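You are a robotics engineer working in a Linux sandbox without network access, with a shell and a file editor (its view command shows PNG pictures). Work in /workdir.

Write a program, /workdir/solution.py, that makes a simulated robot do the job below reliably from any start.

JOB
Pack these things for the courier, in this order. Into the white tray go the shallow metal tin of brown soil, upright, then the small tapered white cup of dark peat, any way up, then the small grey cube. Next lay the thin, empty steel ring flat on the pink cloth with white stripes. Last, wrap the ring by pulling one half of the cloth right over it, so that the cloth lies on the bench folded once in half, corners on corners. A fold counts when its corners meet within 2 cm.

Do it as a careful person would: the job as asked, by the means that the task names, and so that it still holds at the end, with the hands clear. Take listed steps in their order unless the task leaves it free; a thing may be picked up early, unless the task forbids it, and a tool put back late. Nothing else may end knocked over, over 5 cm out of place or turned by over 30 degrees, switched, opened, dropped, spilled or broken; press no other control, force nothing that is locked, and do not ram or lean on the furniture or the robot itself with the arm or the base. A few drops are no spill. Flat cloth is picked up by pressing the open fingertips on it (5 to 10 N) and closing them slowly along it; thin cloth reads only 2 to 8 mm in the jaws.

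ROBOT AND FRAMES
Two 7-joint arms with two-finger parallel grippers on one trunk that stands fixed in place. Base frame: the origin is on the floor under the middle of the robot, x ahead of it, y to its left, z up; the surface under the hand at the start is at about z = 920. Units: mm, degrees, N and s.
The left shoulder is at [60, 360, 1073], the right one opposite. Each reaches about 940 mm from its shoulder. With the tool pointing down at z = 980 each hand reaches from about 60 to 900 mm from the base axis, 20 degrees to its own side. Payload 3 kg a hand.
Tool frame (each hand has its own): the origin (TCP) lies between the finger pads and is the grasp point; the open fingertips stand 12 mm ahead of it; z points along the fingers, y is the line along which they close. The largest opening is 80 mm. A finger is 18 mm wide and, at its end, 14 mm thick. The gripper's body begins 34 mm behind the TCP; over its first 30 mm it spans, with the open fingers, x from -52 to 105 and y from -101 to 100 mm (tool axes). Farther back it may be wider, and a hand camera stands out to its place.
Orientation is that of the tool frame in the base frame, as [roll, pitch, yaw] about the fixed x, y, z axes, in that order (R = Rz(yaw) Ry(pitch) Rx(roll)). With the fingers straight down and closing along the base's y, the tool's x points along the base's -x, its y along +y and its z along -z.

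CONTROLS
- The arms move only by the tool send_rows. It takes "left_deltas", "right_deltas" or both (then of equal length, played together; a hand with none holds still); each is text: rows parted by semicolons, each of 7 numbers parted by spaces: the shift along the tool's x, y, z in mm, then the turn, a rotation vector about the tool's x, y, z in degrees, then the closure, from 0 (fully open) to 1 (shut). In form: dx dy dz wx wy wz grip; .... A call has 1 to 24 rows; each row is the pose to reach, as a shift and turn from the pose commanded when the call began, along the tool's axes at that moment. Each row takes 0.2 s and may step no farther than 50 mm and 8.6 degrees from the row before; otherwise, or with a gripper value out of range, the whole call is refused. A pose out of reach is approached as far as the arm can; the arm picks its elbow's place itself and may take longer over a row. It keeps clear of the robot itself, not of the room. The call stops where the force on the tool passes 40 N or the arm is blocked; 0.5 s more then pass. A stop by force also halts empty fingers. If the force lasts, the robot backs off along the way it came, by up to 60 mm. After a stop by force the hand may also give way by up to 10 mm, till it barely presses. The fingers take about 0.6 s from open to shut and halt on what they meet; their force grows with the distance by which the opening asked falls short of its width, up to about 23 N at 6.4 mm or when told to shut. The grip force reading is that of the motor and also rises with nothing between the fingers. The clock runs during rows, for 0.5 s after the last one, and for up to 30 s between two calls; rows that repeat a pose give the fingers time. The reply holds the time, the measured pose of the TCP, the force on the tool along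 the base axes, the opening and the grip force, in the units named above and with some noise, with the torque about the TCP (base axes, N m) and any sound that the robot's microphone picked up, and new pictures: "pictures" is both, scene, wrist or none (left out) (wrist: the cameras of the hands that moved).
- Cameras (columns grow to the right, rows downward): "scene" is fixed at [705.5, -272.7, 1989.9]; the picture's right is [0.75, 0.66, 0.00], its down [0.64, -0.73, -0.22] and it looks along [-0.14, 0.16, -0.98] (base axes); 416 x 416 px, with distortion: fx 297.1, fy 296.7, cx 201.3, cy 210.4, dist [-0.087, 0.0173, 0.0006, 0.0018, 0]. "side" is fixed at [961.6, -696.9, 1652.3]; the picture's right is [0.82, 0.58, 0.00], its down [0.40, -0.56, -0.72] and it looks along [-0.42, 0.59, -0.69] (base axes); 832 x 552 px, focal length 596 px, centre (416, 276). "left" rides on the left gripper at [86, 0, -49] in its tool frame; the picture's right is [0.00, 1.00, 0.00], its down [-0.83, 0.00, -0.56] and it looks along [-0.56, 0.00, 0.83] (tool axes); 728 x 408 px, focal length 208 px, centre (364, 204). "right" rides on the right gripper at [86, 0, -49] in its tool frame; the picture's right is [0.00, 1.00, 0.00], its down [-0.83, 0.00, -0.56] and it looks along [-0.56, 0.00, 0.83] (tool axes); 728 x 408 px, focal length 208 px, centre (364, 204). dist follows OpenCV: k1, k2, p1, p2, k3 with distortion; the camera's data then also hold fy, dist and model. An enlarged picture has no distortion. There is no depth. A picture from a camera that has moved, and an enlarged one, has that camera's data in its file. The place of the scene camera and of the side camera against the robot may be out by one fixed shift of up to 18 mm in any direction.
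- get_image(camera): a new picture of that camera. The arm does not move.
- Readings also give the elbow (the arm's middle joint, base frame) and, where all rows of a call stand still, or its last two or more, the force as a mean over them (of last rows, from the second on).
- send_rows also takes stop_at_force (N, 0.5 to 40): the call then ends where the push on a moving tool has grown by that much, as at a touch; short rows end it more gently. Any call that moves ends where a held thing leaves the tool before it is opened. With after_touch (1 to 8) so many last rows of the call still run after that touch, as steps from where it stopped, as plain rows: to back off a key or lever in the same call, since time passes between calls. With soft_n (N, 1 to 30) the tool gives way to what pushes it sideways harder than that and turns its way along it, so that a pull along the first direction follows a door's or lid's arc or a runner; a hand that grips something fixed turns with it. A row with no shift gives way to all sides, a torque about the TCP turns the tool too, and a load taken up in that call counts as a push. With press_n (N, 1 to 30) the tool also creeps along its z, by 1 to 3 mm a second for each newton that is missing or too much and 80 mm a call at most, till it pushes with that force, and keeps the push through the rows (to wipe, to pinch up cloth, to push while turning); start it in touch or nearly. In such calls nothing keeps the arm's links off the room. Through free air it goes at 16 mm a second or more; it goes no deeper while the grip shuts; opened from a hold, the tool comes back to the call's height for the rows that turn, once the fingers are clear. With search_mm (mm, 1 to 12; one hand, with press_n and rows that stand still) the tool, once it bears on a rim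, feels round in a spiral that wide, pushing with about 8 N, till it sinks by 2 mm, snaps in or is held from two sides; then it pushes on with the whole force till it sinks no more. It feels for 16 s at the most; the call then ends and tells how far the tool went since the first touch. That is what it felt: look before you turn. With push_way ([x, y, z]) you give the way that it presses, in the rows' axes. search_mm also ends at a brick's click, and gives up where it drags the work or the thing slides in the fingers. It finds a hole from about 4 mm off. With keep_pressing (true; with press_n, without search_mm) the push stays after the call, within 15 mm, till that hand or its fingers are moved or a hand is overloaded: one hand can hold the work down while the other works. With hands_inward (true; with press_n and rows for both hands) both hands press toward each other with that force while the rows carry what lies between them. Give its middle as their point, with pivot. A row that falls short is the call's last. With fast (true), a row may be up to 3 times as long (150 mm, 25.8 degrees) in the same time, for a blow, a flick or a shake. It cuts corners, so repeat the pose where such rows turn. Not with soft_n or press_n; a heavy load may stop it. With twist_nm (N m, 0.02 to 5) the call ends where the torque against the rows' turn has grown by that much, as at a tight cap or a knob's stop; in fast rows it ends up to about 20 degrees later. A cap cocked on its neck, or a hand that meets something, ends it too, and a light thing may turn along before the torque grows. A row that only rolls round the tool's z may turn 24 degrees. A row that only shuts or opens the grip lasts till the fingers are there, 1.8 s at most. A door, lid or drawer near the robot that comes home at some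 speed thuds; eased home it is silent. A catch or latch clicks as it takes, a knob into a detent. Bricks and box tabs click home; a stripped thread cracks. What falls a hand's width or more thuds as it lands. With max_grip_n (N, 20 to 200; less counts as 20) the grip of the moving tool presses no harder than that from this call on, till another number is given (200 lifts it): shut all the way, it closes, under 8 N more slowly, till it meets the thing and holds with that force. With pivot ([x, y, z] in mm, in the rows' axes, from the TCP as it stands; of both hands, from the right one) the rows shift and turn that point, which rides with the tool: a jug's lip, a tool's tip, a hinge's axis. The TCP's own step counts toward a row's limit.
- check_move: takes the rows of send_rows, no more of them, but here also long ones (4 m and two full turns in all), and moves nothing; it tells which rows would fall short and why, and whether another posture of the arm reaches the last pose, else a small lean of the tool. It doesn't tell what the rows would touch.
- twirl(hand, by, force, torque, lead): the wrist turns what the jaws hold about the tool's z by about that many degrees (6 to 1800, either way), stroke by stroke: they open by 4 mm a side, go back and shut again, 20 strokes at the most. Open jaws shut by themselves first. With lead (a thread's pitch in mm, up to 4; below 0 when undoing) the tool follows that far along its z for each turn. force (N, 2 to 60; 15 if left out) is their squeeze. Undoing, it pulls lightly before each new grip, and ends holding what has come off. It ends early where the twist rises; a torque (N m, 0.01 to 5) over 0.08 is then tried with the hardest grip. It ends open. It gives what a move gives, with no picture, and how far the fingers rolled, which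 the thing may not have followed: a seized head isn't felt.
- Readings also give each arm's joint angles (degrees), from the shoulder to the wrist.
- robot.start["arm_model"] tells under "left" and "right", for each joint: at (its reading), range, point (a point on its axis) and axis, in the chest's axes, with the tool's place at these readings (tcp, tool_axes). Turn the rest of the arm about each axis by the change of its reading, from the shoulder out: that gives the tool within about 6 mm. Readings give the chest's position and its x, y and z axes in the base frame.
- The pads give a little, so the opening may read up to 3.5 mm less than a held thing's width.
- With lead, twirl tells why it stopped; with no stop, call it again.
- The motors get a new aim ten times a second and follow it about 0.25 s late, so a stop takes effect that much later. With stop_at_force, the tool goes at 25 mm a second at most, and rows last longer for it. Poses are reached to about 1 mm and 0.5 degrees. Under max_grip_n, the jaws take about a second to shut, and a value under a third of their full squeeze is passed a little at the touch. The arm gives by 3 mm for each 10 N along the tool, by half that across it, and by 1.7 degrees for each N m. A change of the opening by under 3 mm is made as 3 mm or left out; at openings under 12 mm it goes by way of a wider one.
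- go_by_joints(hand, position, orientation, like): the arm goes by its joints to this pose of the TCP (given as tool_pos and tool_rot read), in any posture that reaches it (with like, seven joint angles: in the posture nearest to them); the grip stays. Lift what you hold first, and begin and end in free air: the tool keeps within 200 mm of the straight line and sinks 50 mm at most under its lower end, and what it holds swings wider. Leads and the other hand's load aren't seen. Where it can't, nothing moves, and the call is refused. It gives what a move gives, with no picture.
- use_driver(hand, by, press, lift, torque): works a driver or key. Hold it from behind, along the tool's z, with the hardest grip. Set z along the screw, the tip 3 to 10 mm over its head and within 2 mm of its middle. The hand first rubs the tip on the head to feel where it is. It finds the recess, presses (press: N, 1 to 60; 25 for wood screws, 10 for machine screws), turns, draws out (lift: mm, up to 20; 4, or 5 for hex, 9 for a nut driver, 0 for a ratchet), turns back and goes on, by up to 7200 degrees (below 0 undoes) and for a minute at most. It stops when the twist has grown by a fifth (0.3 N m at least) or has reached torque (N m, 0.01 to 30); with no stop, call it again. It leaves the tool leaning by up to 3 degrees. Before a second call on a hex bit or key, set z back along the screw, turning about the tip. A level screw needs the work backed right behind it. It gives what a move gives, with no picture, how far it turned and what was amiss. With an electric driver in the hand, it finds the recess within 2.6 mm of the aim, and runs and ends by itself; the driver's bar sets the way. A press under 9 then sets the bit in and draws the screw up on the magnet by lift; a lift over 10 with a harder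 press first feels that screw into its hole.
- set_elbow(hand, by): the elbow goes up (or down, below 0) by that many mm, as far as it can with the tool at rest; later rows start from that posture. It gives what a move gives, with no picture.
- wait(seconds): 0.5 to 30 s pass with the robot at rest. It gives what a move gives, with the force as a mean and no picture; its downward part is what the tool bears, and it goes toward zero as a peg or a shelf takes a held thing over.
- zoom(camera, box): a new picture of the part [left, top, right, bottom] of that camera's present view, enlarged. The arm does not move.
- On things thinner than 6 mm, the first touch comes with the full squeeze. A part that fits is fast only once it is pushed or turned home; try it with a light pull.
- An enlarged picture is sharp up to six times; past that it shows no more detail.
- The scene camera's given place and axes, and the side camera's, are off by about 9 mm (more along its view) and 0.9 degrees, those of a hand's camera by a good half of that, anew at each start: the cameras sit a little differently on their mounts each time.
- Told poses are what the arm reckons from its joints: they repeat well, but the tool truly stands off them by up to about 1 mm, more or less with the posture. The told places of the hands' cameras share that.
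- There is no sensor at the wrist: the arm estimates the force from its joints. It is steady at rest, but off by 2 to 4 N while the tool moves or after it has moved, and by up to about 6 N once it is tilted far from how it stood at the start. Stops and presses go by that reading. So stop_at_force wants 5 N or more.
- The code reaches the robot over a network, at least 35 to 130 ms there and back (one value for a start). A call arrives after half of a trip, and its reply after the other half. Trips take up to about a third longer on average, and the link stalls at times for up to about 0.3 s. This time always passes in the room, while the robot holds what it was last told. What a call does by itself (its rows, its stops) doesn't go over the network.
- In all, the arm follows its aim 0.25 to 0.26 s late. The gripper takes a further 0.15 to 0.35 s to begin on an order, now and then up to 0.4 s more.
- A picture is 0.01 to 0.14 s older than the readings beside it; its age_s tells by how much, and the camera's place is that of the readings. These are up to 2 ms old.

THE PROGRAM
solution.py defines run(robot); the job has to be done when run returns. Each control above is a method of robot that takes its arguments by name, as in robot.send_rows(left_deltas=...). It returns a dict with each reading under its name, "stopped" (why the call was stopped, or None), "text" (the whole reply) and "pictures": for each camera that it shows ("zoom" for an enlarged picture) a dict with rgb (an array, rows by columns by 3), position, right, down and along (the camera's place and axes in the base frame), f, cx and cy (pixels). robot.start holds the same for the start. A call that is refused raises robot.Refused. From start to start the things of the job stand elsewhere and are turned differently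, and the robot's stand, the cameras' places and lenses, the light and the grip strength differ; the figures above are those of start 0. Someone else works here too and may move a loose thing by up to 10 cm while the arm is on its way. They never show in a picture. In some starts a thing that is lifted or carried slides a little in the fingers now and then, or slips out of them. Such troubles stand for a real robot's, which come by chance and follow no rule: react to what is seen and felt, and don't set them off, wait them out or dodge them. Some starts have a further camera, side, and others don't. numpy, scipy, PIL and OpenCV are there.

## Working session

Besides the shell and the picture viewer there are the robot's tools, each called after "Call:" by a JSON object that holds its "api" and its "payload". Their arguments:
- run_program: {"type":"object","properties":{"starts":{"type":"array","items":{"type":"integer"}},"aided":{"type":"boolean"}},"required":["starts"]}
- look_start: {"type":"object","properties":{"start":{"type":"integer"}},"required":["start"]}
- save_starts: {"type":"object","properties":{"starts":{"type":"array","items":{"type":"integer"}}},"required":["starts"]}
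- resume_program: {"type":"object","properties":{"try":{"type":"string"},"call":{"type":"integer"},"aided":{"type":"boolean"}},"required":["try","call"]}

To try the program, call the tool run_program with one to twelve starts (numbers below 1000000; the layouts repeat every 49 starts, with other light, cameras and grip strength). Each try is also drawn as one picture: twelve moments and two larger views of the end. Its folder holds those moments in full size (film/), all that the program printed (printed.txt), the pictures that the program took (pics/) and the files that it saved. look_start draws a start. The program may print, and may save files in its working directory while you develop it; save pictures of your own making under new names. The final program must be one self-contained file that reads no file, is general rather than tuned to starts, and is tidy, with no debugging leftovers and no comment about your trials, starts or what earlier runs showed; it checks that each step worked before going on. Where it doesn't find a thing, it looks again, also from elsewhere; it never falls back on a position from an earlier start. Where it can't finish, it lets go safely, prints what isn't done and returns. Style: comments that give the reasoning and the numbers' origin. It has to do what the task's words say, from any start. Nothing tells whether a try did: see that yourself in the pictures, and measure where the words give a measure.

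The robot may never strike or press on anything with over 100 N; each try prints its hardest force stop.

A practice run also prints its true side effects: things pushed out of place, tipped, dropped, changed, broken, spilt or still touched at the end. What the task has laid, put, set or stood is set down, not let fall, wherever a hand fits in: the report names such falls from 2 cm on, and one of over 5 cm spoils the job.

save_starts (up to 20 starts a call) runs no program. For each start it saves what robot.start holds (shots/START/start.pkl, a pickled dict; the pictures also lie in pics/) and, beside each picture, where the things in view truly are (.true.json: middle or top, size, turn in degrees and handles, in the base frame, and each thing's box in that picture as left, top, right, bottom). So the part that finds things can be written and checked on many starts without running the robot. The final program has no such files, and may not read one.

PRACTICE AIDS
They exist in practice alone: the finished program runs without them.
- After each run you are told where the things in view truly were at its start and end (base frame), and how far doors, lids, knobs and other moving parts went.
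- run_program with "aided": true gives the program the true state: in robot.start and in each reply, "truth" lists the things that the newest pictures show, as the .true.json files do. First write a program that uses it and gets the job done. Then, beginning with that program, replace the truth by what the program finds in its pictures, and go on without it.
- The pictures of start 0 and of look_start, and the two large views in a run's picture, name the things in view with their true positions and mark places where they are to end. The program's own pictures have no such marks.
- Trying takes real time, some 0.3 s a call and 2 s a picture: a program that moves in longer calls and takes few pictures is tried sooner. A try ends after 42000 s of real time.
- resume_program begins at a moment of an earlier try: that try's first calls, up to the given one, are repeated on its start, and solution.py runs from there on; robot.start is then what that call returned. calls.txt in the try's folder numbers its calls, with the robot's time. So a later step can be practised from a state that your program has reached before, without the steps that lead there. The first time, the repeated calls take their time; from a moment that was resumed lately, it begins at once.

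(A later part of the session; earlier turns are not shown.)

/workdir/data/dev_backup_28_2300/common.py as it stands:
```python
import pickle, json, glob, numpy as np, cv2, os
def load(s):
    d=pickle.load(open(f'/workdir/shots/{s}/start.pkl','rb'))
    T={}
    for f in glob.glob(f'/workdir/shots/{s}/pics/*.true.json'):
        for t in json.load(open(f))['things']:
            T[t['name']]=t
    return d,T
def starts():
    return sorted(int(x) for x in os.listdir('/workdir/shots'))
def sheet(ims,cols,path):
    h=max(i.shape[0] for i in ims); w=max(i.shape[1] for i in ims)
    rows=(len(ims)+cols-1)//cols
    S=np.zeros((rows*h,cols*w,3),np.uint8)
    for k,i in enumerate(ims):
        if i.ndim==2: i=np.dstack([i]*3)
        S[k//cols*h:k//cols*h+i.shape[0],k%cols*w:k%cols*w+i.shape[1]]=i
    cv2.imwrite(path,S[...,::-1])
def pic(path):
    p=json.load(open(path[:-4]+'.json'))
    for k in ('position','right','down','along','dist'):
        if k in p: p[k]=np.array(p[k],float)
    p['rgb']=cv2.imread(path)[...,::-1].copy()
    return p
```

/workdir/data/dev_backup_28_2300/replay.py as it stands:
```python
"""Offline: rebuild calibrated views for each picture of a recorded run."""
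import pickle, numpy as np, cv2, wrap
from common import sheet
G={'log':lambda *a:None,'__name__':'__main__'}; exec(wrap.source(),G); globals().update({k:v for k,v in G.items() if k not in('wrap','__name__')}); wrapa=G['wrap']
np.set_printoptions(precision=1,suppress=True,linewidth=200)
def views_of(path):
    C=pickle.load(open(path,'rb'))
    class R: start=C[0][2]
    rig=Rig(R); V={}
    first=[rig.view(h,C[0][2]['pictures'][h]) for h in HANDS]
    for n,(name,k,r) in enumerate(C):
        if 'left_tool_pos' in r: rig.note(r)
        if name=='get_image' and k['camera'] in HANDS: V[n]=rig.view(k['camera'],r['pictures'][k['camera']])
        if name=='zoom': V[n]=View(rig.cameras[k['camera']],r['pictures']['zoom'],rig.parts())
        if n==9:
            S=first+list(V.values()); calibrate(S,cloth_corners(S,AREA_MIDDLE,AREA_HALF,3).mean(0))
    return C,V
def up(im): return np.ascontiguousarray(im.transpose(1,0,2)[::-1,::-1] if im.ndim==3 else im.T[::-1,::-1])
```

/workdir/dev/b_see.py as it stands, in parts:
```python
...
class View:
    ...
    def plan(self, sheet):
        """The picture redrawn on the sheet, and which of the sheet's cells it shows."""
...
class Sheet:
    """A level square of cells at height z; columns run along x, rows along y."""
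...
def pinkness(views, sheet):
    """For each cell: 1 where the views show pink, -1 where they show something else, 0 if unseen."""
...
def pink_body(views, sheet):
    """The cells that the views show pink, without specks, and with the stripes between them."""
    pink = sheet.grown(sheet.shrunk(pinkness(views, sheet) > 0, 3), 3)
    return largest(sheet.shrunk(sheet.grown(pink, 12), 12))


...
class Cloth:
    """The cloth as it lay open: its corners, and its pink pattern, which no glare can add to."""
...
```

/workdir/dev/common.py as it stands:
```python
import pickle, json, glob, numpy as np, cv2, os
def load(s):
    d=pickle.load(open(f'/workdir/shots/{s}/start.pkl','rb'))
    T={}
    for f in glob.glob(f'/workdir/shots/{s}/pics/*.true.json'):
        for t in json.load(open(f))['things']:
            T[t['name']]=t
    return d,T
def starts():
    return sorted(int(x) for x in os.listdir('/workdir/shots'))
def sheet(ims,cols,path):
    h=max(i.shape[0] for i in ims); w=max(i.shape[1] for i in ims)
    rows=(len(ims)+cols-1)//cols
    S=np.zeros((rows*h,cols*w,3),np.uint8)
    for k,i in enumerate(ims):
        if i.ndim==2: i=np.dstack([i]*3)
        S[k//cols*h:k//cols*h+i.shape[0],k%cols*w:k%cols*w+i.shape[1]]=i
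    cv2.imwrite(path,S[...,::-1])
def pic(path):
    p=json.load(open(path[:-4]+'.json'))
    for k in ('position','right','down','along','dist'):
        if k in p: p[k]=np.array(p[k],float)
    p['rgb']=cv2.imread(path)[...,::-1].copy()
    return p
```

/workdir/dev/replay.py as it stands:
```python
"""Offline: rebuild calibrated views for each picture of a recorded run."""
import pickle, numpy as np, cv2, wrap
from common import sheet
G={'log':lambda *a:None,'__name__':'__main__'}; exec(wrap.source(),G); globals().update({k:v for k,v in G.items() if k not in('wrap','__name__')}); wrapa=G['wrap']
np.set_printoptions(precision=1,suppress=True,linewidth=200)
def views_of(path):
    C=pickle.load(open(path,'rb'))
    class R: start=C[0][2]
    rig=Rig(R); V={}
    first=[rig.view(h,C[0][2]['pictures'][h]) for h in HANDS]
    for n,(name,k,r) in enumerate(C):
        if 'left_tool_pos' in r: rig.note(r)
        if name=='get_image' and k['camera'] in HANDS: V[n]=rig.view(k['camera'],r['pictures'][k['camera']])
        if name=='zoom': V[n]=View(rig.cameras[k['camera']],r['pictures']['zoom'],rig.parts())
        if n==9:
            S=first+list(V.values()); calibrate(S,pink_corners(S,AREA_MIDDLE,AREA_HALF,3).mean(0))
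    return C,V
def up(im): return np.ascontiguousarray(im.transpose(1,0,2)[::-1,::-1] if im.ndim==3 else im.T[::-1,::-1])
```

Call:
{"api": "run_program", "payload": {"starts": [808,809,810,811,812,813,814,815,816,817,818,819], "aided": true}}

```text
start 808: the program ran to its end; ended at 160 s after 117 calls; force stops 0; side effects: none; picture: runs/042_start808/film.png
truly, at the start (base frame, mm): wet soil tin middle [432.0, 154.0, 934.0], turned 10.0 degrees; sample tray middle [682.0, 141.0, 935.0], turned -168.0 degrees; peat crucible middle [516.0, 31.0, 940.0], turned -90.0 degrees; test mortar cube middle [519.0, 240.0, 945.0], turned -90.0 degrees; specimen ring middle [850.0, -196.0, 930.0], turned 24.0 degrees; dish cloth middle [611.0, -171.0, 921.0], its own corners [[455.0, -13.0, 921.0], [453.0, -315.0, 921.0], [757.0, -324.0, 921.0], [759.0, -21.0, 921.0]], 100% lying open; island right side top [700.0, -100.0, 920.0], turned -90.0 degrees; rubber bung middle [821.0, 190.0, 934.0], turned -90.0 degrees; rubber stamp middle [1030.0, -170.0, 959.0], turned 0.0 degrees
truly, at the end (base frame, mm): wet soil tin middle [676.0, 104.0, 938.0], turned -50.0 degrees; sample tray middle [682.0, 141.0, 935.0], turned -168.0 degrees; peat crucible middle [647.0, 168.0, 944.0], turned -105.0 degrees; test mortar cube middle [724.0, 161.0, 949.0], turned 15.0 degrees; specimen ring middle [573.0, -169.0, 931.0], turned 17.0 degrees; dish cloth middle [539.0, -169.0, 925.0], its own corners [[468.0, -13.0, 921.0], [464.0, -316.0, 921.0], [456.0, -305.0, 932.0], [475.0, -17.0, 926.0]], 51% lying open; island right side top [700.0, -100.0, 920.0], turned -90.0 degrees; rubber bung middle [821.0, 190.0, 934.0], turned -90.0 degrees
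truly, parts that move: core cabinet left drawer slides from 0 (shut) to 360 (open) mm: 0 at the start, 0 to 0 on the way, 0 at the end; core cabinet right drawer slides from 0 (shut) to 360 (open) mm: 0 at the start, 0 to 0 on the way, 0 at the end
ok Done: finding the things.
 Done: the tin into the tray.
 Done: the cup into the tray.
 Done: the cube into the tray.
 Trying again: a move was cut short (stopped in row 6 (right hand): the held thing left the tool; the commanded pose is now the measured one).
 Done: the ring onto the cloth.
 Not done: the fold over the ring; the last look at the tray. Reason: the cloth's corners on the right miss each other by 20 mm.

start 809: the program ran to its end; ended at 175 s after 124 calls; force stops 0; side effects: none; picture: runs/042_start809/film.png
truly, at the start (base frame, mm): wet soil tin middle [340.0, 225.0, 934.0], turned 126.0 degrees; sample tray middle [564.0, 196.0, 935.0], turned 3.0 degrees; peat crucible middle [316.0, -4.0, 940.0], turned 4.0 degrees; test mortar cube middle [426.0, 290.0, 945.0], turned -90.0 degrees; specimen ring middle [719.0, -196.0, 930.0], turned -134.0 degrees; dish cloth middle [511.0, -121.0, 921.0], its own corners [[355.0, 38.0, 921.0], [353.0, -265.0, 921.0], [657.0, -273.0, 921.0], [659.0, 29.0, 921.0]], 100% lying open; island right side top [600.0, -50.0, 920.0], turned -90.0 degrees; rubber bung middle [729.0, 240.0, 934.0], turned -90.0 degrees
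truly, at the end (base frame, mm): wet soil tin middle [555.0, 158.0, 938.0], turned 51.0 degrees; sample tray middle [564.0, 196.0, 935.0], turned 3.0 degrees; peat crucible middle [537.0, 226.0, 944.0], turned -11.0 degrees; test mortar cube middle [615.0, 210.0, 949.0], turned -84.0 degrees; specimen ring middle [540.0, -119.0, 931.0], turned -135.0 degrees; dish cloth middle [572.0, -122.0, 925.0], its own corners [[651.0, 24.0, 927.0], [641.0, -265.0, 924.0], [645.0, -274.0, 921.0], [648.0, 29.0, 921.0]], 52% lying open; island right side top [600.0, -50.0, 920.0], turned -90.0 degrees; rubber bung middle [729.0, 240.0, 934.0], turned -90.0 degrees; red clay sample bag middle [870.0, 180.0, 929.0]
truly, parts that move: core cabinet left drawer slides from 0 (shut) to 360 (open) mm: 0 at the start, 0 to 0 on the way, 0 at the end; core cabinet right drawer slides from 0 (shut) to 360 (open) mm: 0 at the start, 0 to 0 on the way, 0 at the end
ok Done: finding the things.
 Done: the tin into the tray.
 Done: the cup into the tray.
 Trying again: a move was cut short (stopped in row 6 (left hand): the held thing left the tool; the commanded pose is now the measured one).
 Done: the cube into the tray.
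 Done: the ring onto the cloth.
 Done: the fold over the ring.
 Done: the last look at the tray.

start 810: the program ran to its end; ended at 137 s after 103 calls; force stops 0; side effects: none; picture: runs/042_start810/film.png
truly, at the start (base frame, mm): wet soil tin middle [488.0, 199.0, 934.0], turned -39.0 degrees; sample tray middle [687.0, 208.0, 935.0], turned 110.0 degrees; peat crucible middle [480.0, 108.0, 940.0], turned -120.0 degrees; test mortar cube middle [536.0, 290.0, 945.0], turned -90.0 degrees; specimen ring middle [838.0, -244.0, 930.0], turned -107.0 degrees; dish cloth middle [611.0, -121.0, 921.0], its own corners [[455.0, 37.0, 921.0], [453.0, -265.0, 921.0], [757.0, -274.0, 921.0], [759.0, 29.0, 921.0]], 100% lying open; island right side top [700.0, -50.0, 920.0], turned -90.0 degrees; rubber bung middle [838.0, 240.0, 934.0], turned -90.0 degrees
truly, at the end (base frame, mm): wet soil tin middle [658.0, 184.0, 938.0], turned -54.0 degrees; sample tray middle [687.0, 208.0, 935.0], turned 110.0 degrees; peat crucible middle [723.0, 195.0, 944.0], turned -91.0 degrees; test mortar cube middle [682.0, 258.0, 949.0], turned -66.0 degrees; specimen ring middle [575.0, -117.0, 931.0], turned -108.0 degrees; dish cloth middle [542.0, -121.0, 925.0], its own corners [[469.0, 37.0, 921.0], [467.0, -266.0, 921.0], [467.0, -265.0, 931.0], [470.0, 27.0, 924.0]], 51% lying open; island right side top [700.0, -50.0, 920.0], turned -90.0 degrees; rubber bung middle [838.0, 240.0, 934.0], turned -90.0 degrees; red clay sample bag middle [970.0, 180.0, 929.0]
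truly, parts that move: core cabinet left drawer slides from 0 (shut) to 360 (open) mm: 0 at the start, 0 to 0 on the way, 0 at the end; core cabinet right drawer slides from 0 (shut) to 360 (open) mm: 0 at the start, 0 to 0 on the way, 0 at the end
ok Done: finding the things.
 Done: the tin into the tray.
 Done: the cup into the tray.
 Done: the cube into the tray.
 Done: the ring onto the cloth.
 Done: the fold over the ring.
 Done: the last look at the tray.

start 811: the program ran to its end; ended at 181 s after 120 calls; force stops 0; side effects: none; picture: runs/042_start811/film.png
truly, at the start (base frame, mm): wet soil tin middle [442.0, 91.0, 934.0], turned -74.0 degrees; sample tray middle [580.0, 63.0, 935.0], turned -90.0 degrees; peat crucible middle [365.0, -13.0, 940.0], turned 75.0 degrees; test mortar cube middle [375.0, 398.0, 945.0], turned 72.0 degrees; specimen ring middle [726.0, 0.0, 930.0], turned -89.0 degrees; dish cloth middle [561.0, -221.0, 921.0], its own corners [[405.0, -63.0, 921.0], [403.0, -365.0, 921.0], [707.0, -374.0, 921.0], [709.0, -71.0, 921.0]], 100% lying open; island right side top [650.0, -150.0, 920.0], turned -90.0 degrees; rubber bung middle [740.0, 123.0, 934.0], turned -90.0 degrees
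truly, at the end (base frame, mm): wet soil tin middle [547.0, 60.0, 938.0], turned -71.0 degrees; sample tray middle [580.0, 63.0, 935.0], turned -90.0 degrees; peat crucible middle [610.0, 35.0, 944.0], turned 31.0 degrees; test mortar cube middle [603.0, 111.0, 949.0], turned -3.0 degrees; specimen ring middle [522.0, -216.0, 931.0], turned -89.0 degrees; dish cloth middle [490.0, -220.0, 925.0], its own corners [[417.0, -63.0, 921.0], [415.0, -366.0, 921.0], [411.0, -362.0, 929.0], [422.0, -70.0, 927.0]], 51% lying open; island right side top [650.0, -150.0, 920.0], turned -90.0 degrees; rubber bung middle [740.0, 123.0, 934.0], turned -90.0 degrees; red clay sample bag middle [920.0, 80.0, 929.0]
truly, parts that move: core cabinet right drawer slides from 0 (shut) to 360 (open) mm: 0 at the start, 0 to 0 on the way, 0 at the end; core cabinet left drawer slides from 0 (shut) to 360 (open) mm: 0 at the start, 0 to 0 on the way, 0 at the end
ok Done: finding the things.
 Trying again: a move was cut short (stopped in row 5 (left hand): the held thing left the tool; the commanded pose is now the measured one).
 Done: the tin into the tray.
 Done: the cup into the tray.
 Done: the cube into the tray.
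 Done: the ring onto the cloth.
 Done: the fold over the ring.
 Done: the last look at the tray.

start 812: the program ran to its end; ended at 156 s after 104 calls; force stops 0; side effects: none; picture: runs/042_start812/film.png
truly, at the start (base frame, mm): wet soil tin middle [474.0, 198.0, 934.0], turned 127.0 degrees; sample tray middle [643.0, 145.0, 935.0], turned 87.0 degrees; peat crucible middle [380.0, 78.0, 940.0], turned 167.0 degrees; test mortar cube middle [374.0, 509.0, 945.0], turned 95.0 degrees; specimen ring middle [855.0, -251.0, 930.0], turned 174.0 degrees; dish cloth middle [561.0, -121.0, 921.0], its own corners [[405.0, 37.0, 921.0], [403.0, -265.0, 921.0], [707.0, -274.0, 921.0], [709.0, 29.0, 921.0]], 100% lying open; island right side top [650.0, -50.0, 920.0], turned -90.0 degrees; rubber bung middle [790.0, 240.0, 934.0], turned -90.0 degrees; red clay sample bag middle [920.0, 180.0, 929.0]
truly, at the end (base frame, mm): wet soil tin middle [607.0, 135.0, 938.0], turned 127.0 degrees; sample tray middle [643.0, 145.0, 935.0], turned 87.0 degrees; peat crucible middle [674.0, 117.0, 944.0], turned -177.0 degrees; test mortar cube middle [661.0, 195.0, 949.0], turned -10.0 degrees; specimen ring middle [590.0, -119.0, 931.0], turned 174.0 degrees; dish cloth middle [621.0, -122.0, 924.0], its own corners [[702.0, 24.0, 925.0], [692.0, -263.0, 924.0], [694.0, -273.0, 921.0], [697.0, 29.0, 921.0]], 52% lying open; island right side top [650.0, -50.0, 920.0], turned -90.0 degrees; rubber bung middle [790.0, 240.0, 934.0], turned -90.0 degrees; red clay sample bag middle [920.0, 180.0, 929.0]
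truly, parts that move: core cabinet left drawer slides from 0 (shut) to 360 (open) mm: 0 at the start, 0 to 0 on the way, 0 at the end; core cabinet right drawer slides from 0 (shut) to 360 (open) mm: 0 at the start, 0 to 0 on the way, 0 at the end
ok Done: finding the things.
 Done: the tin into the tray.
 Done: the cup into the tray.
 Done: the cube into the tray.
 Done: the ring onto the cloth.
 Done: the fold over the ring.
 Done: the last look at the tray.

start 813: the program ran to its end; ended at 142 s after 103 calls; force stops 0; side effects: none; picture: runs/042_start813/film.png
truly, at the start (base frame, mm): wet soil tin middle [364.0, 201.0, 934.0], turned 98.0 degrees; sample tray middle [621.0, 121.0, 935.0], turned 83.0 degrees; peat crucible middle [476.0, -4.0, 940.0], turned 167.0 degrees; test mortar cube middle [365.0, 381.0, 945.0], turned 65.0 degrees; specimen ring middle [861.0, -312.0, 930.0], turned -148.0 degrees; dish cloth middle [561.0, -221.0, 921.0], its own corners [[405.0, -63.0, 921.0], [403.0, -365.0, 921.0], [707.0, -374.0, 921.0], [709.0, -71.0, 921.0]], 100% lying open; island right side top [650.0, -150.0, 920.0], turned -90.0 degrees; rubber bung middle [782.0, 140.0, 934.0], turned -90.0 degrees
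truly, at the end (base frame, mm): wet soil tin middle [588.0, 112.0, 938.0], turned 98.0 degrees; sample tray middle [621.0, 121.0, 935.0], turned 83.0 degrees; peat crucible middle [650.0, 90.0, 944.0], turned 167.0 degrees; test mortar cube middle [638.0, 159.0, 949.0], turned 155.0 degrees; specimen ring middle [524.0, -219.0, 931.0], turned -149.0 degrees; dish cloth middle [492.0, -220.0, 925.0], its own corners [[417.0, -63.0, 921.0], [415.0, -366.0, 921.0], [414.0, -361.0, 928.0], [426.0, -69.0, 924.0]], 50% lying open; island right side top [650.0, -150.0, 920.0], turned -90.0 degrees; rubber bung middle [782.0, 140.0, 934.0], turned -90.0 degrees; red clay sample bag middle [920.0, 80.0, 929.0]
truly, parts that move: core cabinet left drawer slides from 0 (shut) to 360 (open) mm: 0 at the start, 0 to 0 on the way, 0 at the end; core cabinet right drawer slides from 0 (shut) to 360 (open) mm: 0 at the start, 0 to 0 on the way, 0 at the end
ok Done: finding the things.
 Done: the tin into the tray.
 Done: the cup into the tray.
 Done: the cube into the tray.
 Done: the ring onto the cloth.
 Done: the fold over the ring.
 Done: the last look at the tray.

start 814: the program ran to its end; ended at 156 s after 104 calls; force stops 0; side effects: none; picture: runs/042_start814/film.png
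truly, at the start (base frame, mm): wet soil tin middle [369.0, 325.0, 934.0], turned 88.0 degrees; sample tray middle [581.0, 255.0, 935.0], turned -87.0 degrees; peat crucible middle [382.0, 199.0, 940.0], turned 175.0 degrees; test mortar cube middle [442.0, 301.0, 945.0], turned -99.0 degrees; specimen ring middle [760.0, -100.0, 930.0], turned 163.0 degrees; dish cloth middle [561.0, -71.0, 921.0], its own corners [[405.0, 87.0, 921.0], [403.0, -215.0, 921.0], [707.0, -224.0, 921.0], [709.0, 79.0, 921.0]], 100% lying open; island right side top [650.0, 0.0, 920.0], turned -90.0 degrees; rubber bung middle [740.0, 264.0, 934.0], turned -90.0 degrees; rubber stamp middle [980.0, -70.0, 959.0], turned 0.0 degrees
truly, at the end (base frame, mm): wet soil tin middle [548.0, 247.0, 938.0], turned 88.0 degrees; sample tray middle [581.0, 255.0, 935.0], turned -87.0 degrees; peat crucible middle [616.0, 231.0, 944.0], turned 160.0 degrees; test mortar cube middle [592.0, 304.0, 949.0], turned 172.0 degrees; specimen ring middle [525.0, -69.0, 931.0], turned 163.0 degrees; dish cloth middle [492.0, -70.0, 925.0], its own corners [[418.0, 87.0, 921.0], [415.0, -216.0, 921.0], [415.0, -210.0, 934.0], [426.0, 82.0, 925.0]], 50% lying open; island right side top [650.0, 0.0, 920.0], turned -90.0 degrees; rubber bung middle [740.0, 264.0, 934.0], turned -90.0 degrees; red clay sample bag middle [920.0, 230.0, 929.0]
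truly, parts that move: core cabinet right drawer slides from 0 (shut) to 360 (open) mm: 0 at the start, 0 to 0 on the way, 0 at the end; core cabinet left drawer slides from 0 (shut) to 360 (open) mm: 0 at the start, 0 to 0 on the way, 0 at the end
ok Done: finding the things.
 Done: the tin into the tray.
 Done: the cup into the tray.
 Done: the cube into the tray.
 Done: the ring onto the cloth.
 Done: the fold over the ring.
 Done: the last look at the tray.

start 815: the program ran to its end; ended at 140 s after 103 calls; force stops 0; side effects: none; picture: runs/042_start815/film.png
truly, at the start (base frame, mm): wet soil tin middle [432.0, 143.0, 934.0], turned -68.0 degrees; sample tray middle [621.0, 208.0, 935.0], turned -86.0 degrees; peat crucible middle [362.0, -44.0, 940.0], turned -59.0 degrees; test mortar cube middle [391.0, 298.0, 945.0], turned -97.0 degrees; specimen ring middle [826.0, -204.0, 930.0], turned -135.0 degrees; dish cloth middle [561.0, -121.0, 921.0], its own corners [[405.0, 37.0, 921.0], [403.0, -265.0, 921.0], [707.0, -274.0, 921.0], [709.0, 29.0, 921.0]], 100% lying open; island right side top [650.0, -50.0, 920.0], turned -90.0 degrees; rubber bung middle [753.0, 240.0, 934.0], turned -90.0 degrees; rubber stamp middle [980.0, -120.0, 959.0], turned 0.0 degrees
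truly, at the end (base frame, mm): wet soil tin middle [587.0, 191.0, 938.0], turned -38.0 degrees; sample tray middle [621.0, 208.0, 935.0], turned -86.0 degrees; peat crucible middle [656.0, 184.0, 944.0], turned -14.0 degrees; test mortar cube middle [630.0, 256.0, 949.0], turned -82.0 degrees; specimen ring middle [524.0, -118.0, 931.0], turned -135.0 degrees; dish cloth middle [492.0, -120.0, 925.0], its own corners [[419.0, 37.0, 921.0], [416.0, -266.0, 921.0], [412.0, -263.0, 929.0], [423.0, 30.0, 924.0]], 50% lying open; island right side top [650.0, -50.0, 920.0], turned -90.0 degrees; rubber bung middle [753.0, 240.0, 934.0], turned -90.0 degrees; red clay sample bag middle [920.0, 180.0, 929.0]
truly, parts that move: core cabinet left drawer slides from 0 (shut) to 360 (open) mm: 0 at the start, 0 to 0 on the way, 0 at the end; core cabinet right drawer slides from 0 (shut) to 360 (open) mm: 0 at the start, 0 to 0 on the way, 0 at the end
ok Done: finding the things.
 Done: the tin into the tray.
 Done: the cup into the tray.
 Done: the cube into the tray.
 Done: the ring onto the cloth.
 Done: the fold over the ring.
 Done: the last look at the tray.

start 816: the program ran to its end; ended at 167 s after 121 calls; force stops 0; side effects: none; picture: runs/042_start816/film.png
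truly, at the start (base frame, mm): wet soil tin middle [382.0, 339.0, 934.0], turned -52.0 degrees; sample tray middle [612.0, 204.0, 935.0], turned -100.0 degrees; peat crucible middle [399.0, 163.0, 940.0], turned 62.0 degrees; test mortar cube middle [414.0, 248.0, 945.0], turned 31.0 degrees; specimen ring middle [854.0, -156.0, 930.0], turned 78.0 degrees; dish cloth middle [561.0, -121.0, 921.0], its own corners [[405.0, 37.0, 921.0], [403.0, -265.0, 921.0], [707.0, -274.0, 921.0], [709.0, 29.0, 921.0]], 100% lying open; island right side top [650.0, -50.0, 920.0], turned -90.0 degrees; rubber bung middle [766.0, 240.0, 934.0], turned -90.0 degrees
truly, at the end (base frame, mm): wet soil tin middle [641.0, 187.0, 938.0], turned -66.0 degrees; sample tray middle [612.0, 204.0, 935.0], turned -100.0 degrees; peat crucible middle [572.0, 183.0, 944.0], turned 138.0 degrees; test mortar cube middle [606.0, 248.0, 949.0], turned 16.0 degrees; specimen ring middle [526.0, -118.0, 931.0], turned 74.0 degrees; dish cloth middle [492.0, -120.0, 925.0], its own corners [[419.0, 37.0, 921.0], [417.0, -266.0, 921.0], [414.0, -262.0, 930.0], [425.0, 31.0, 924.0]], 50% lying open; island right side top [650.0, -50.0, 920.0], turned -90.0 degrees; rubber bung middle [766.0, 240.0, 934.0], turned -90.0 degrees; red clay sample bag middle [920.0, 180.0, 929.0]
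truly, parts that move: core cabinet right drawer slides from 0 (shut) to 360 (open) mm: 0 at the start, 0 to 0 on the way, 0 at the end; core cabinet left drawer slides from 0 (shut) to 360 (open) mm: 0 at the start, 0 to 0 on the way, 0 at the end
ok Done: finding the things.
 Done: the tin into the tray.
 Done: the cup into the tray.
 Done: the cube into the tray.
 Trying again: a move was cut short (stopped in row 7 (right hand): the held thing left the tool; the commanded pose is now the measured one).
 Done: the ring onto the cloth.
 Done: the fold over the ring.
 Done: the last look at the tray.

start 817: the program ran to its end; ended at 143 s after 103 calls; force stops 0; side effects: none; picture: runs/042_start817/film.png
truly, at the start (base frame, mm): wet soil tin middle [378.0, 126.0, 934.0], turned 85.0 degrees; sample tray middle [630.0, 183.0, 935.0], turned -65.0 degrees; peat crucible middle [460.0, 229.0, 940.0], turned 135.0 degrees; test mortar cube middle [375.0, 207.0, 945.0], turned -20.0 degrees; specimen ring middle [822.0, 58.0, 930.0], turned -172.0 degrees; dish cloth middle [561.0, -121.0, 921.0], its own corners [[405.0, 37.0, 921.0], [403.0, -265.0, 921.0], [707.0, -274.0, 921.0], [709.0, 29.0, 921.0]], 100% lying open; island right side top [650.0, -50.0, 920.0], turned -90.0 degrees
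truly, at the end (base frame, mm): wet soil tin middle [605.0, 157.0, 938.0], turned 25.0 degrees; sample tray middle [630.0, 183.0, 935.0], turned -65.0 degrees; peat crucible middle [670.0, 173.0, 944.0], turned 165.0 degrees; test mortar cube middle [620.0, 232.0, 949.0], turned -65.0 degrees; specimen ring middle [524.0, -118.0, 931.0], turned -172.0 degrees; dish cloth middle [491.0, -120.0, 925.0], its own corners [[419.0, 38.0, 921.0], [415.0, -265.0, 921.0], [413.0, -262.0, 930.0], [423.0, 30.0, 924.0]], 51% lying open; island right side top [650.0, -50.0, 920.0], turned -90.0 degrees; rubber bung middle [777.0, 240.0, 934.0], turned -90.0 degrees; red clay sample bag middle [920.0, 180.0, 929.0]
truly, parts that move: core cabinet left drawer slides from 0 (shut) to 360 (open) mm: 0 at the start, 0 to 0 on the way, 0 at the end; core cabinet right drawer slides from 0 (shut) to 360 (open) mm: 0 at the start, 0 to 0 on the way, 0 at the end
ok Done: finding the things.
 Done: the tin into the tray.
 Done: the cup into the tray.
 Done: the cube into the tray.
 Done: the ring onto the cloth.
 Done: the fold over the ring.
 Done: the last look at the tray.

start 818: the program ran to its end; ended at 168 s after 122 calls; force stops 0; side effects: none; picture: runs/042_start818/film.png
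truly, at the start (base frame, mm): wet soil tin middle [330.0, 265.0, 934.0], turned -75.0 degrees; sample tray middle [535.0, 146.0, 935.0], turned -83.0 degrees; peat crucible middle [322.0, 100.0, 940.0], turned -177.0 degrees; test mortar cube middle [341.0, 503.0, 945.0], turned 84.0 degrees; specimen ring middle [732.0, 19.0, 930.0], turned 86.0 degrees; dish cloth middle [511.0, -121.0, 921.0], its own corners [[355.0, 38.0, 921.0], [353.0, -265.0, 921.0], [657.0, -273.0, 921.0], [659.0, 29.0, 921.0]], 100% lying open; island right side top [600.0, -50.0, 920.0], turned -90.0 degrees; rubber bung middle [713.0, 240.0, 934.0], turned -90.0 degrees
truly, at the end (base frame, mm): wet soil tin middle [502.0, 127.0, 938.0], turned -75.0 degrees; sample tray middle [535.0, 146.0, 935.0], turned -83.0 degrees; peat crucible middle [567.0, 124.0, 944.0], turned -132.0 degrees; test mortar cube middle [550.0, 190.0, 949.0], turned 13.0 degrees; specimen ring middle [541.0, -119.0, 931.0], turned 87.0 degrees; dish cloth middle [572.0, -123.0, 925.0], its own corners [[654.0, 23.0, 927.0], [643.0, -265.0, 924.0], [645.0, -273.0, 921.0], [645.0, 30.0, 921.0]], 51% lying open; island right side top [600.0, -50.0, 920.0], turned -90.0 degrees; rubber bung middle [713.0, 240.0, 934.0], turned -90.0 degrees; red clay sample bag middle [870.0, 180.0, 929.0]
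truly, parts that move: core cabinet left drawer slides from 0 (shut) to 360 (open) mm: 0 at the start, 0 to 0 on the way, 0 at the end; core cabinet right drawer slides from 0 (shut) to 360 (open) mm: 0 at the start, 0 to 0 on the way, 0 at the end
ok Done: finding the things.
 Done: the tin into the tray.
 Done: the cup into the tray.
 Done: the cube into the tray.
 Done: the ring onto the cloth.
 Done: the fold over the ring.
 Done: the last look at the tray.

start 819: the program ran to its end; ended at 165 s after 113 calls; force stops 0; side effects: none; picture: runs/042_start819/film.png
truly, at the start (base frame, mm): wet soil tin middle [624.0, 248.0, 934.0], turned 125.0 degrees; sample tray middle [731.0, 112.0, 935.0], turned -143.0 degrees; peat crucible middle [561.0, 178.0, 940.0], turned 179.0 degrees; test mortar cube middle [724.0, 321.0, 945.0], turned 85.0 degrees; specimen ring middle [713.0, -243.0, 930.0], turned -10.0 degrees; dish cloth middle [523.0, -58.0, 921.0], its own corners [[525.0, 164.0, 921.0], [310.0, -48.0, 921.0], [519.0, -269.0, 921.0], [734.0, -56.0, 921.0]], 100% lying open; island right side top [636.0, -71.0, 920.0], turned -135.0 degrees; rubber stamp middle [820.0, -353.0, 959.0], turned -45.0 degrees
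truly, at the end (base frame, mm): wet soil tin middle [741.0, 77.0, 938.0], turned 65.0 degrees; sample tray middle [731.0, 112.0, 935.0], turned -143.0 degrees; peat crucible middle [690.0, 124.0, 944.0], turned 150.0 degrees; test mortar cube middle [762.0, 151.0, 949.0], turned 131.0 degrees; specimen ring middle [499.0, -34.0, 931.0], turned -8.0 degrees; dish cloth middle [474.0, -18.0, 925.0], its own corners [[522.0, 152.0, 921.0], [317.0, -72.0, 921.0], [324.0, -77.0, 932.0], [524.0, 134.0, 924.0]], 50% lying open; island right side top [636.0, -71.0, 920.0], turned -135.0 degrees; rubber bung middle [887.0, 52.0, 934.0], turned -135.0 degrees
truly, parts that move: core cabinet left drawer slides from 0 (shut) to 360 (open) mm: 0 at the start, 0 to 0 on the way, 0 at the end; core cabinet right drawer slides from 0 (shut) to 360 (open) mm: 0 at the start, 0 to 0 on the way, 0 at the end
ok Done: finding the things.
 Done: the tin into the tray.
 Done: the cup into the tray.
 Done: the cube into the tray.
 Done: the ring onto the cloth.
 Trying again: a hand lost the cloth.
 Not done: the fold over the ring; the last look at the tray. Reason: the cloth's corners on the right miss each other by 35 mm.
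```

```bash
cd /workdir/dev; python rep.py 042 > /tmp/r.txt 2>&1; grep -A9 -E '== (808|819)' /tmp/r.txt | cut -c1-200; for s in 808 819; do echo; grep -n -E 'fold|insets|widths|shift|cloth|over|corners|put|short' ../runs/042_start$s/log.txt | tail -28 | cut -c1-330; done
```

```text
== 808 (layout 24) done 5 calls 114 ['wall 1356.44 cpu 30.06']
    Trying again: a move was cut short (stopped in row 6 (right hand): the held thing left the tool; the commanded pose is now the measured one).
    insets {'left': (14.83512193548256), 'right': (15.951653446149919)}
      over -9.23 outline [ 1.1 -1.2]
      over 20.27 outline [-8.1  0.4]
    Traceback (most recent call last):
    Not done: the fold over the ring; the last look at the tray. Reason: the cloth's corners on the right miss each other by 20 mm.
    checks failed 0
    TRUE MISS [(([-7.,  4., -5.]), (9.5)), (([  8., -11., -11.]), (17.5))]
== 809 (layout 25) done 7 calls 122 ['wall 1477.81 cpu 45.41']
--
== 819 (layout 35) done 5 calls 110 ['wall 1448.33 cpu 41.95']
    insets {'left': (15.88143023259335), 'right': (16.555827507720423)}
    widths [0.0, 2.0]
    widths [0.0, 2.0]
    widths [0.0, 2.0]
    Trying again: a hand lost the cloth.
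    cloth found [ 521.4  152.4  330.   -76.7  525.8 -270.2  724.6  -54.3]
    insets {'left': (15.854689725071754), 'right': (13.79404223209257)}
      over -18.76 outline [-1.9  2.9]
      over 27.66 outline [-26.2  22.9]

103:short 0.80
111:fold option 6.26 [-1.  0.]
123:put [ 565.3 -168.2  938.5  180.    10.    74. ]
127:Trying again: a move was cut short (stopped in row 6 (right hand): the held thing left the tool; the commanded pose is now the measured one).
144:put [ 565.3 -168.2  937.    10.     0.    74. ]
148:  cloth shift [ 607.3 -168.8] 0.91 [-1.  0.] [4 0]
151:short 0.90
155:Done: the ring onto the cloth.
159:  cloth shift [ 607.3 -168.8] 0.89 [-0.3  0.5] [5 1]
160:insets {'left': np.float64(14.83512193548256), 'right': np.float64(15.951653446149919)}
161:fold {'left': (array([745.1, -52.4, 934. , -90.8, -10. ,  28. ]), array([490.8, -48.8, 947. , -90.8,   0. ,  28. ])), 'right': (array([ 741.2, -291.4,  934. ,   89.2,    0. ,   28. ]), array([ 487.8, -287.8,  947. ,   89.2,    0. ,   28. ]))}
166:      TRUTH dish cloth [ 469.  -13.  921.  466. -317.  921.  743. -318.  927.  756.  -25.  921.]
167:widths [1.9, 2.5]
169:      TRUTH dish cloth [ 468.  -13.  921.  465. -316.  921.  615. -315. 1036.  628.  -20. 1024.]
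170:widths [1.9, 2.5]
171:  cloth shift [456.2 -15.9] 0.96 [13.2  0. ] [5 2]
172:  cloth shift [ 455.7 -315.1] 0.94 [12.7 -0.8] [4 2]
174:      TRUTH dish cloth [ 468.  -13.  921.  465. -316.  921.  500. -314.  942.  515.  -18.  934.]
175:widths [1.9, 2.5]
177:      TRUTH dish cloth [ 468.  -13.  921.  465. -316.  921.  496. -302.  952.  488.  -18.  940.]
179:      TRUTH dish cloth [ 468.  -13.  921.  465. -316.  921.  469. -305.  940.  474.  -17.  926.]
181:      TRUTH dish cloth [ 468.  -14.  921.  465. -316.  921.  453. -303.  926.  475.  -19.  928.]
183:      TRUTH dish cloth [ 468.  -13.  921.  464. -316.  921.  456. -305.  932.  475.  -17.  926.]
185:  over -9.23 outline [ 1.1 -1.2]
186:  over 20.27 outline [-8.1  0.4]
190:  File "sol", line 1834, in check_fold
191:Trouble: the cloth's corners on the right miss each other by 20 mm
193:Not done: the fold over the ring; the last look at the tray. Reason: the cloth's corners on the right miss each other by 20 mm.

141:insets {'left': np.float64(15.88143023259335), 'right': np.float64(16.555827507720423)}
142:fold {'left': (array([ 701.2,  -68.6,  934. , -136.2,    0. ,   28. ]), array([ 528. ,  111.9,  947. , -136.2,    0. ,   28. ])), 'right': (array([ 529.8, -234.8,  934. ,   43.8,    0. ,   28. ]), array([354.9, -52.4, 947. ,  43.8,   0. ,  28. ]))}
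147:      TRUTH dish cloth [ 520.  158.  921.  314.  -64.  921.  513. -262.  921.  725.  -54.  927.]
148:widths [0.0, 2.0]
149:widths [0.0, 2.0]
150:widths [0.0, 2.0]
152:      TRUTH dish cloth [ 521.  158.  921.  313.  -63.  921.  526. -272.  921.  727.  -53.  922.]
153:Trying again: a hand lost the cloth.
156:cloth found [ 521.4  152.4  330.   -76.7  525.8 -270.2  724.6  -54.3]
162:  cloth shift [525.5 -62.2] 0.87 [ 0.2 -0.2] [3 3]
163:insets {'left': np.float64(15.854689725071754), 'right': np.float64(13.79404223209257)}
164:fold {'left': (array([ 692.5,  -65.3,  934. , -133.2,    0. ,   28. ]), array([ 524.8,   92. ,  947. , -133.2,    0. ,   28. ])), 'right': (array([ 536.3, -238.8,  934. ,   46.8,    0. ,   28. ]), array([361.6, -75. , 947. ,  46.8,   0. ,  28. ]))}
169:      TRUTH dish cloth [ 522.  152.  921.  318.  -72.  921.  520. -267.  921.  722.  -49.  921.]
170:widths [2.4, 2.4]
172:      TRUTH dish cloth [ 522.  152.  921.  317.  -72.  921.  432. -185. 1025.  636.   33. 1020.]
173:widths [2.4, 2.4]
174:  cloth shift [521.4 152.4] 0.93 [ 1.9 -6.6] [2 3]
175:  cloth shift [330.  -76.7] 0.60 [-19.8  15.2] [14 14]
177:      TRUTH dish cloth [ 522.  152.  921.  317.  -72.  921.  353. -109.  928.  554.  105.  927.]
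178:widths [2.4, 2.4]
180:      TRUTH dish cloth [522. 152. 921. 317. -72. 921. 340. -93. 940. 535. 122. 940.]
182:      TRUTH dish cloth [522. 152. 921. 317. -72. 921. 323. -76. 927. 523. 134. 924.]
185:      TRUTH dish cloth [522. 152. 921. 317. -72. 921. 324. -77. 932. 524. 134. 924.]
187:  over -18.76 outline [-1.9  2.9]
188:  over 27.66 outline [-26.2  22.9]
192:  File "sol", line 1834, in check_fold
193:Trouble: the cloth's corners on the right miss each other by 35 mm
195:Not done: the fold over the ring; the last look at the tray. Reason: the cloth's corners on the right miss each other by 35 mm.
```

View /workdir/runs/042_start819/film.png

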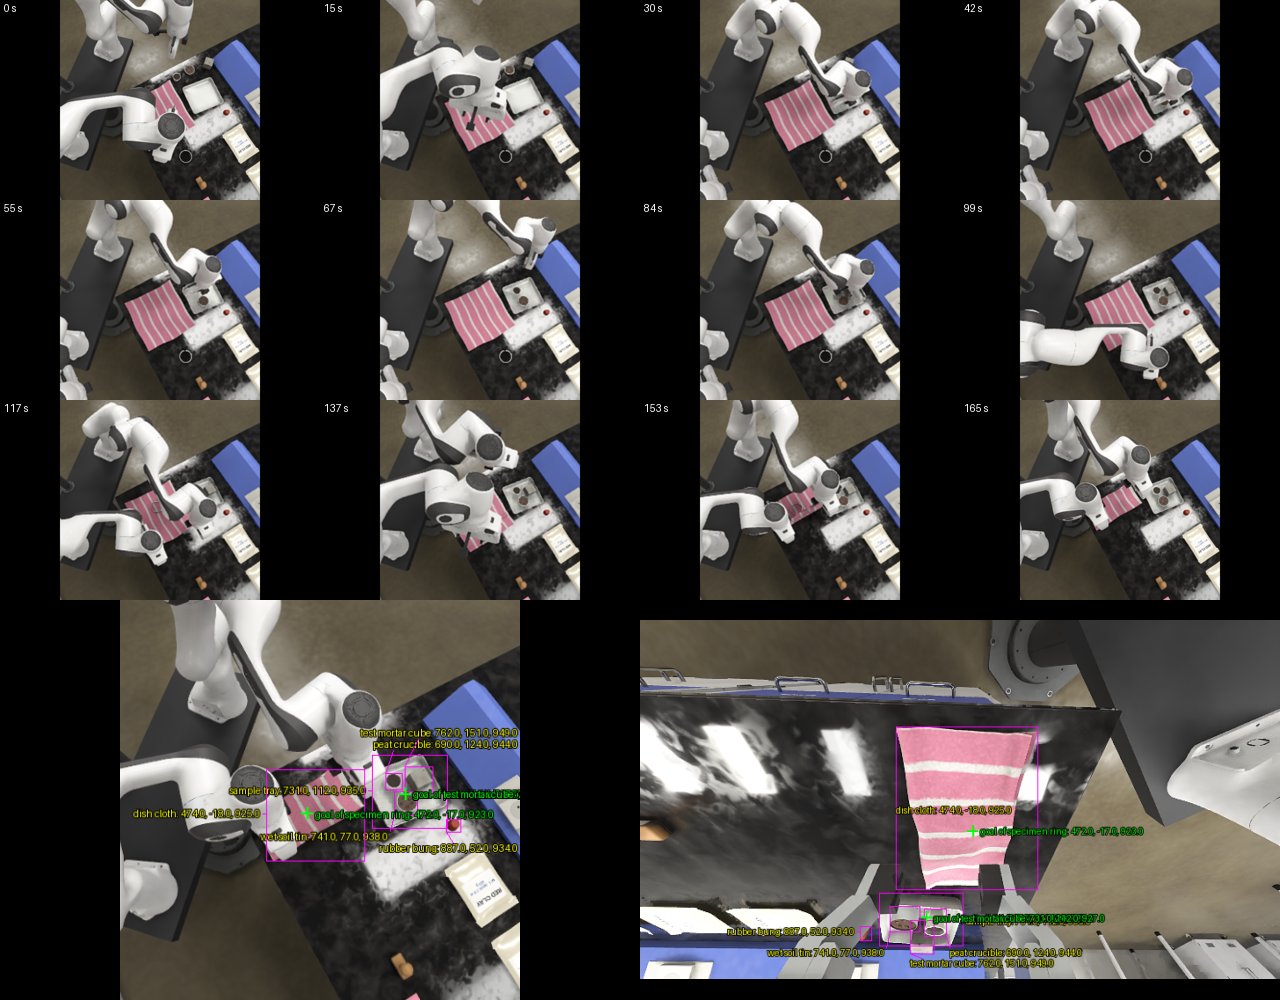

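```bash
cd /workdir/dev; grep -l 'lost the cloth' ../runs/0[2-4]*/log.txt 2>/dev/null; ls ../runs/0[2-4]*/log.txt | wc -l; cat > t_pinch.py <<'EOF'
import pickle,glob,numpy as np
np.set_printoptions(precision=1,suppress=True,linewidth=220)
rows=[]
for f in sorted(glob.glob('/workdir/data/runs/0[2-4]*.pkl')):
    C=pickle.load(open(f,'rb'))
    for n,(nm,k,r) in enumerate(C):
        if nm=='send_rows' and k.get('press_n') and k['left_deltas'].count(';')==8:
            p=C[n-1][2]; q=C[n-2][2]
            for h in('left','right'):
                rows.append((f.split('/')[-1][:-4],n,h,r[h+'_grip_width'],p[h+'_tool_pos'][2],r[h+'_tool_pos'][2],q[h+'_force'][2],p[h+'_force'][2],r[h+'_force'][2],p[h+'_tool_rot'][1],*np.subtract(r[h+'_tool_pos'],p[h+'_tool_pos'])[:2]))
pickle.dump(rows,open('/tmp/pinch.pkl','wb'))
A=np.array([r[3:] for r in rows]); print(len(A)); print('w z0 z1 f_before f0 f1 pitch dx dy'); print(np.percentile(A,[0,2,10,50,90,98,100],axis=0))
for r in rows:
    if r[3]<1.5: print(r[:3],np.array(r[3:]))
EOF
python t_pinch.py
```

```text
../runs/023_start19/log.txt
../runs/023_start6/log.txt
../runs/033_start499/log.txt
../runs/040_start790/log.txt
../runs/042_start819/log.txt
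158
208
w z0 z1 f_before f0 f1 pitch dx dy
[[  0.  932.6 932.6  -3.4   2.9  -0.2  -4.7  -0.8  -1.4]
 [  1.7 932.8 932.9  -2.3   3.7   0.8  -0.3  -0.5  -1. ]
 [  1.8 933.3 933.4  -1.1   5.6   5.   -0.1  -0.3  -0.5]
 [  2.1 933.8 933.8   0.2   6.9   6.9   0.1   0.1   0. ]
 [  3.8 934.4 934.4   1.5   8.    8.1   0.3   0.5   0.4]
 [  4.6 934.7 934.7   2.5   8.6   9.2   5.    0.8   0.7]
 [  5.2 934.9 935.    3.8  12.   11.   10.1   1.1   1.1]]
('033_499', 86, 'left') [  0.  934.5 934.5  -0.6   6.4   7.1   0.4   0.4   0.2]
('040_790', 86, 'left') [  0.  933.6 933.7   0.2   7.9   8.3   0.1  -0.3  -0.7]
('042_819', 86, 'left') [  0.  934.4 934.5   2.2   6.3   7.5  -0.1   0.5  -0.4]
```

```bash
cd /workdir/dev; cat > t_fc.py <<'EOF'
from replay import *
import sys
C,V=views_of(f'/workdir/data/runs/{sys.argv[1]}.pkl'); print([(n,C[n][1].get('camera')) for n in V if n>75])
N=[int(a) for a in sys.argv[2:]]
if N:
    K=np.array([t['own_corners'] for c in C[:N[0]+1] for t in c[2].get('truth',[]) if 'own_corners' in t][-1])[:,:2]; sh=Sheet(K.mean(0),260,CLOTH_TOP,1.4); top=[]
    for n in N:
        im,m=V[n].plan(sh); top.append(up(np.where(m[...,None],im,im//3)))
    W=[V[n] for n in N]; p=pinkness(W,sh); im=np.dstack([pink_body(W,sh)*200,(p+1)*100,(p+1)*100]).astype(np.uint8); top.append(up(im))
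    print(K,Cloth(W,K.mean(0)).corners)
    cv2.imwrite('/workdir/view/a.png',np.hstack(top)[...,::-1])
EOF
python t_fc.py 042_819
```

```text
[(77, 'right'), (78, 'scene'), (81, 'left'), (82, 'right'), (83, 'scene'), (90, 'left'), (91, 'right'), (92, 'scene'), (95, 'left'), (96, 'right'), (97, 'scene'), (102, 'left'), (103, 'right'), (104, 'scene'), (111, 'left'), (112, 'right'), (113, 'scene')]
```

```bash
cd /workdir/dev; python t_fc.py 042_819 90 91 92; for r in 033_start499 040_start790; do grep -E 'insets|^fold \{|TRUTH dish|cloth found|over ' ../runs/$r/log.txt | cut -c1-260 | sed 's/np.float64//g; s/array//g' | grep -A12 insets | head -16; echo; done
```

```text
[(77, 'right'), (78, 'scene'), (81, 'left'), (82, 'right'), (83, 'scene'), (90, 'left'), (91, 'right'), (92, 'scene'), (95, 'left'), (96, 'right'), (97, 'scene'), (102, 'left'), (103, 'right'), (104, 'scene'), (111, 'left'), (112, 'right'), (113, 'scene')]
[[ 521.  158.]
 [ 313.  -63.]
 [ 526. -272.]
 [ 727.  -53.]] [[ 520.9  153.1]
 [ 330.3  -77.2]
 [ 525.5 -269.4]
 [ 723.6  -54.5]]
insets {'left': (15.17107478237963), 'right': (16.163039201342283)}
fold {'left': (([693.6,  -1.8, 934. , -91.1,   0. ,  28. ]), ([441.2,   3.1, 947. , -91.1,   0. ,  28. ])), 'right': (([ 690.5, -243.8,  934. ,   88.9,    0. ,   28. ]), ([ 435.1, -239. ,  947. ,   88.9,    0. ,   28. ]))}
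      TRUTH dish cloth [ 406.   29.  921.  418. -274.  921.  702. -271.  921.  701.   29.  921.]
      TRUTH dish cloth [ 406.   30.  921.  416. -273.  921.  715. -270.  921.  705.   27.  921.]
cloth found [ 408.6   26.8  417.5 -272.   712.9 -270.4  705.5   23.9]
insets {'left': (17.227244145398117), 'right': (14.763142983992367)}
fold {'left': (([688.7,  -6.3, 934. , -89.3,   0. ,  28. ]), ([448.7,  -9.3, 947. , -89.3,   0. ,  28. ])), 'right': (([ 697.8, -240.6,  934. ,   90.7,    0. ,   28. ]), ([ 445.4, -243.8,  947. ,   90.7,    0. ,   28. ]))}
      TRUTH dish cloth [ 411.   24.  921.  428. -278.  921.  711. -269.  921.  701.   25.  921.]
      TRUTH dish cloth [ 410.   24.  921.  428. -278.  921.  581. -273. 1028.  577.   25. 1025.]
      TRUTH dish cloth [ 411.   24.  921.  428. -279.  921.  462. -279.  927.  461.   18.  927.]
      TRUTH dish cloth [ 411.   24.  921.  428. -279.  921.  442. -276.  941.  434.   16.  942.]
      TRUTH dish cloth [ 411.   24.  921.  428. -279.  921.  422. -275.  925.  418.   16.  924.]
      TRUTH dish cloth [ 411.   24.  921.  428. -279.  921.  423. -275.  928.  418.   16.  924.]
  over -10.01 outline [-0.9 -5.2]
  over 0.08 outline [-3.6  2.1]
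Done: the fold over the ring.

insets {'left': (19.22717489864159), 'right': (18.619003016319905)}
fold {'left': (([375.9,   6.1, 934. , -91.2,   0. ,  28. ]), ([623.2,   0.7, 947. , -91.2,   0. ,  28. ])), 'right': (([ 372.1, -234. ,  934. ,   88.8,    0. ,   28. ]), ([ 616.7, -239.3,  947. ,   88.8,    0. ,   28. ]))}
      TRUTH dish cloth [ 367.   36.  921.  361. -263.  921.  644. -280.  921.  658.   23.  921.]
      TRUTH dish cloth [ 354.   34.  921.  348. -263.  921.  645. -279.  921.  658.   23.  921.]
cloth found [ 358.5   33.6  347.9 -261.8  644.  -278.6  658.5   22. ]
insets {'left': (19.29460038667073), 'right': (17.835107933515296)}
fold {'left': (([376.4,   2.8, 934. , -92.6,   0. ,  28. ]), ([620.6,  -8.2, 947. , -92.6,   0. ,  28. ])), 'right': (([ 367. , -232.6,  934. ,   87.4,    0. ,   28. ]), ([ 608.9, -243.5,  947. ,   87.4,    0. ,   28. ]))}
      TRUTH dish cloth [ 368.   33.  921.  356. -261.  921.  639. -277.  921.  646.   25.  921.]
      TRUTH dish cloth [ 497.   31. 1020.  479. -270. 1024.  638. -277.  921.  647.   25.  921.]
      TRUTH dish cloth [ 613.   26.  924.  591. -272.  929.  638. -277.  921.  647.   25.  921.]
      TRUTH dish cloth [ 632.   21.  940.  619. -269.  940.  638. -277.  921.  647.   25.  921.]
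      TRUTH dish cloth [ 652.   17.  927.  636. -268.  924.  638. -277.  921.  647.   25.  921.]
      TRUTH dish cloth [ 652.   16.  924.  637. -268.  924.  638. -277.  921.  647.   25.  921.]
  over -2.83 outline [ 1.9 -6.4]
  over -8.05 outline [0.6 2.1]
Done: the fold over the ring.
```

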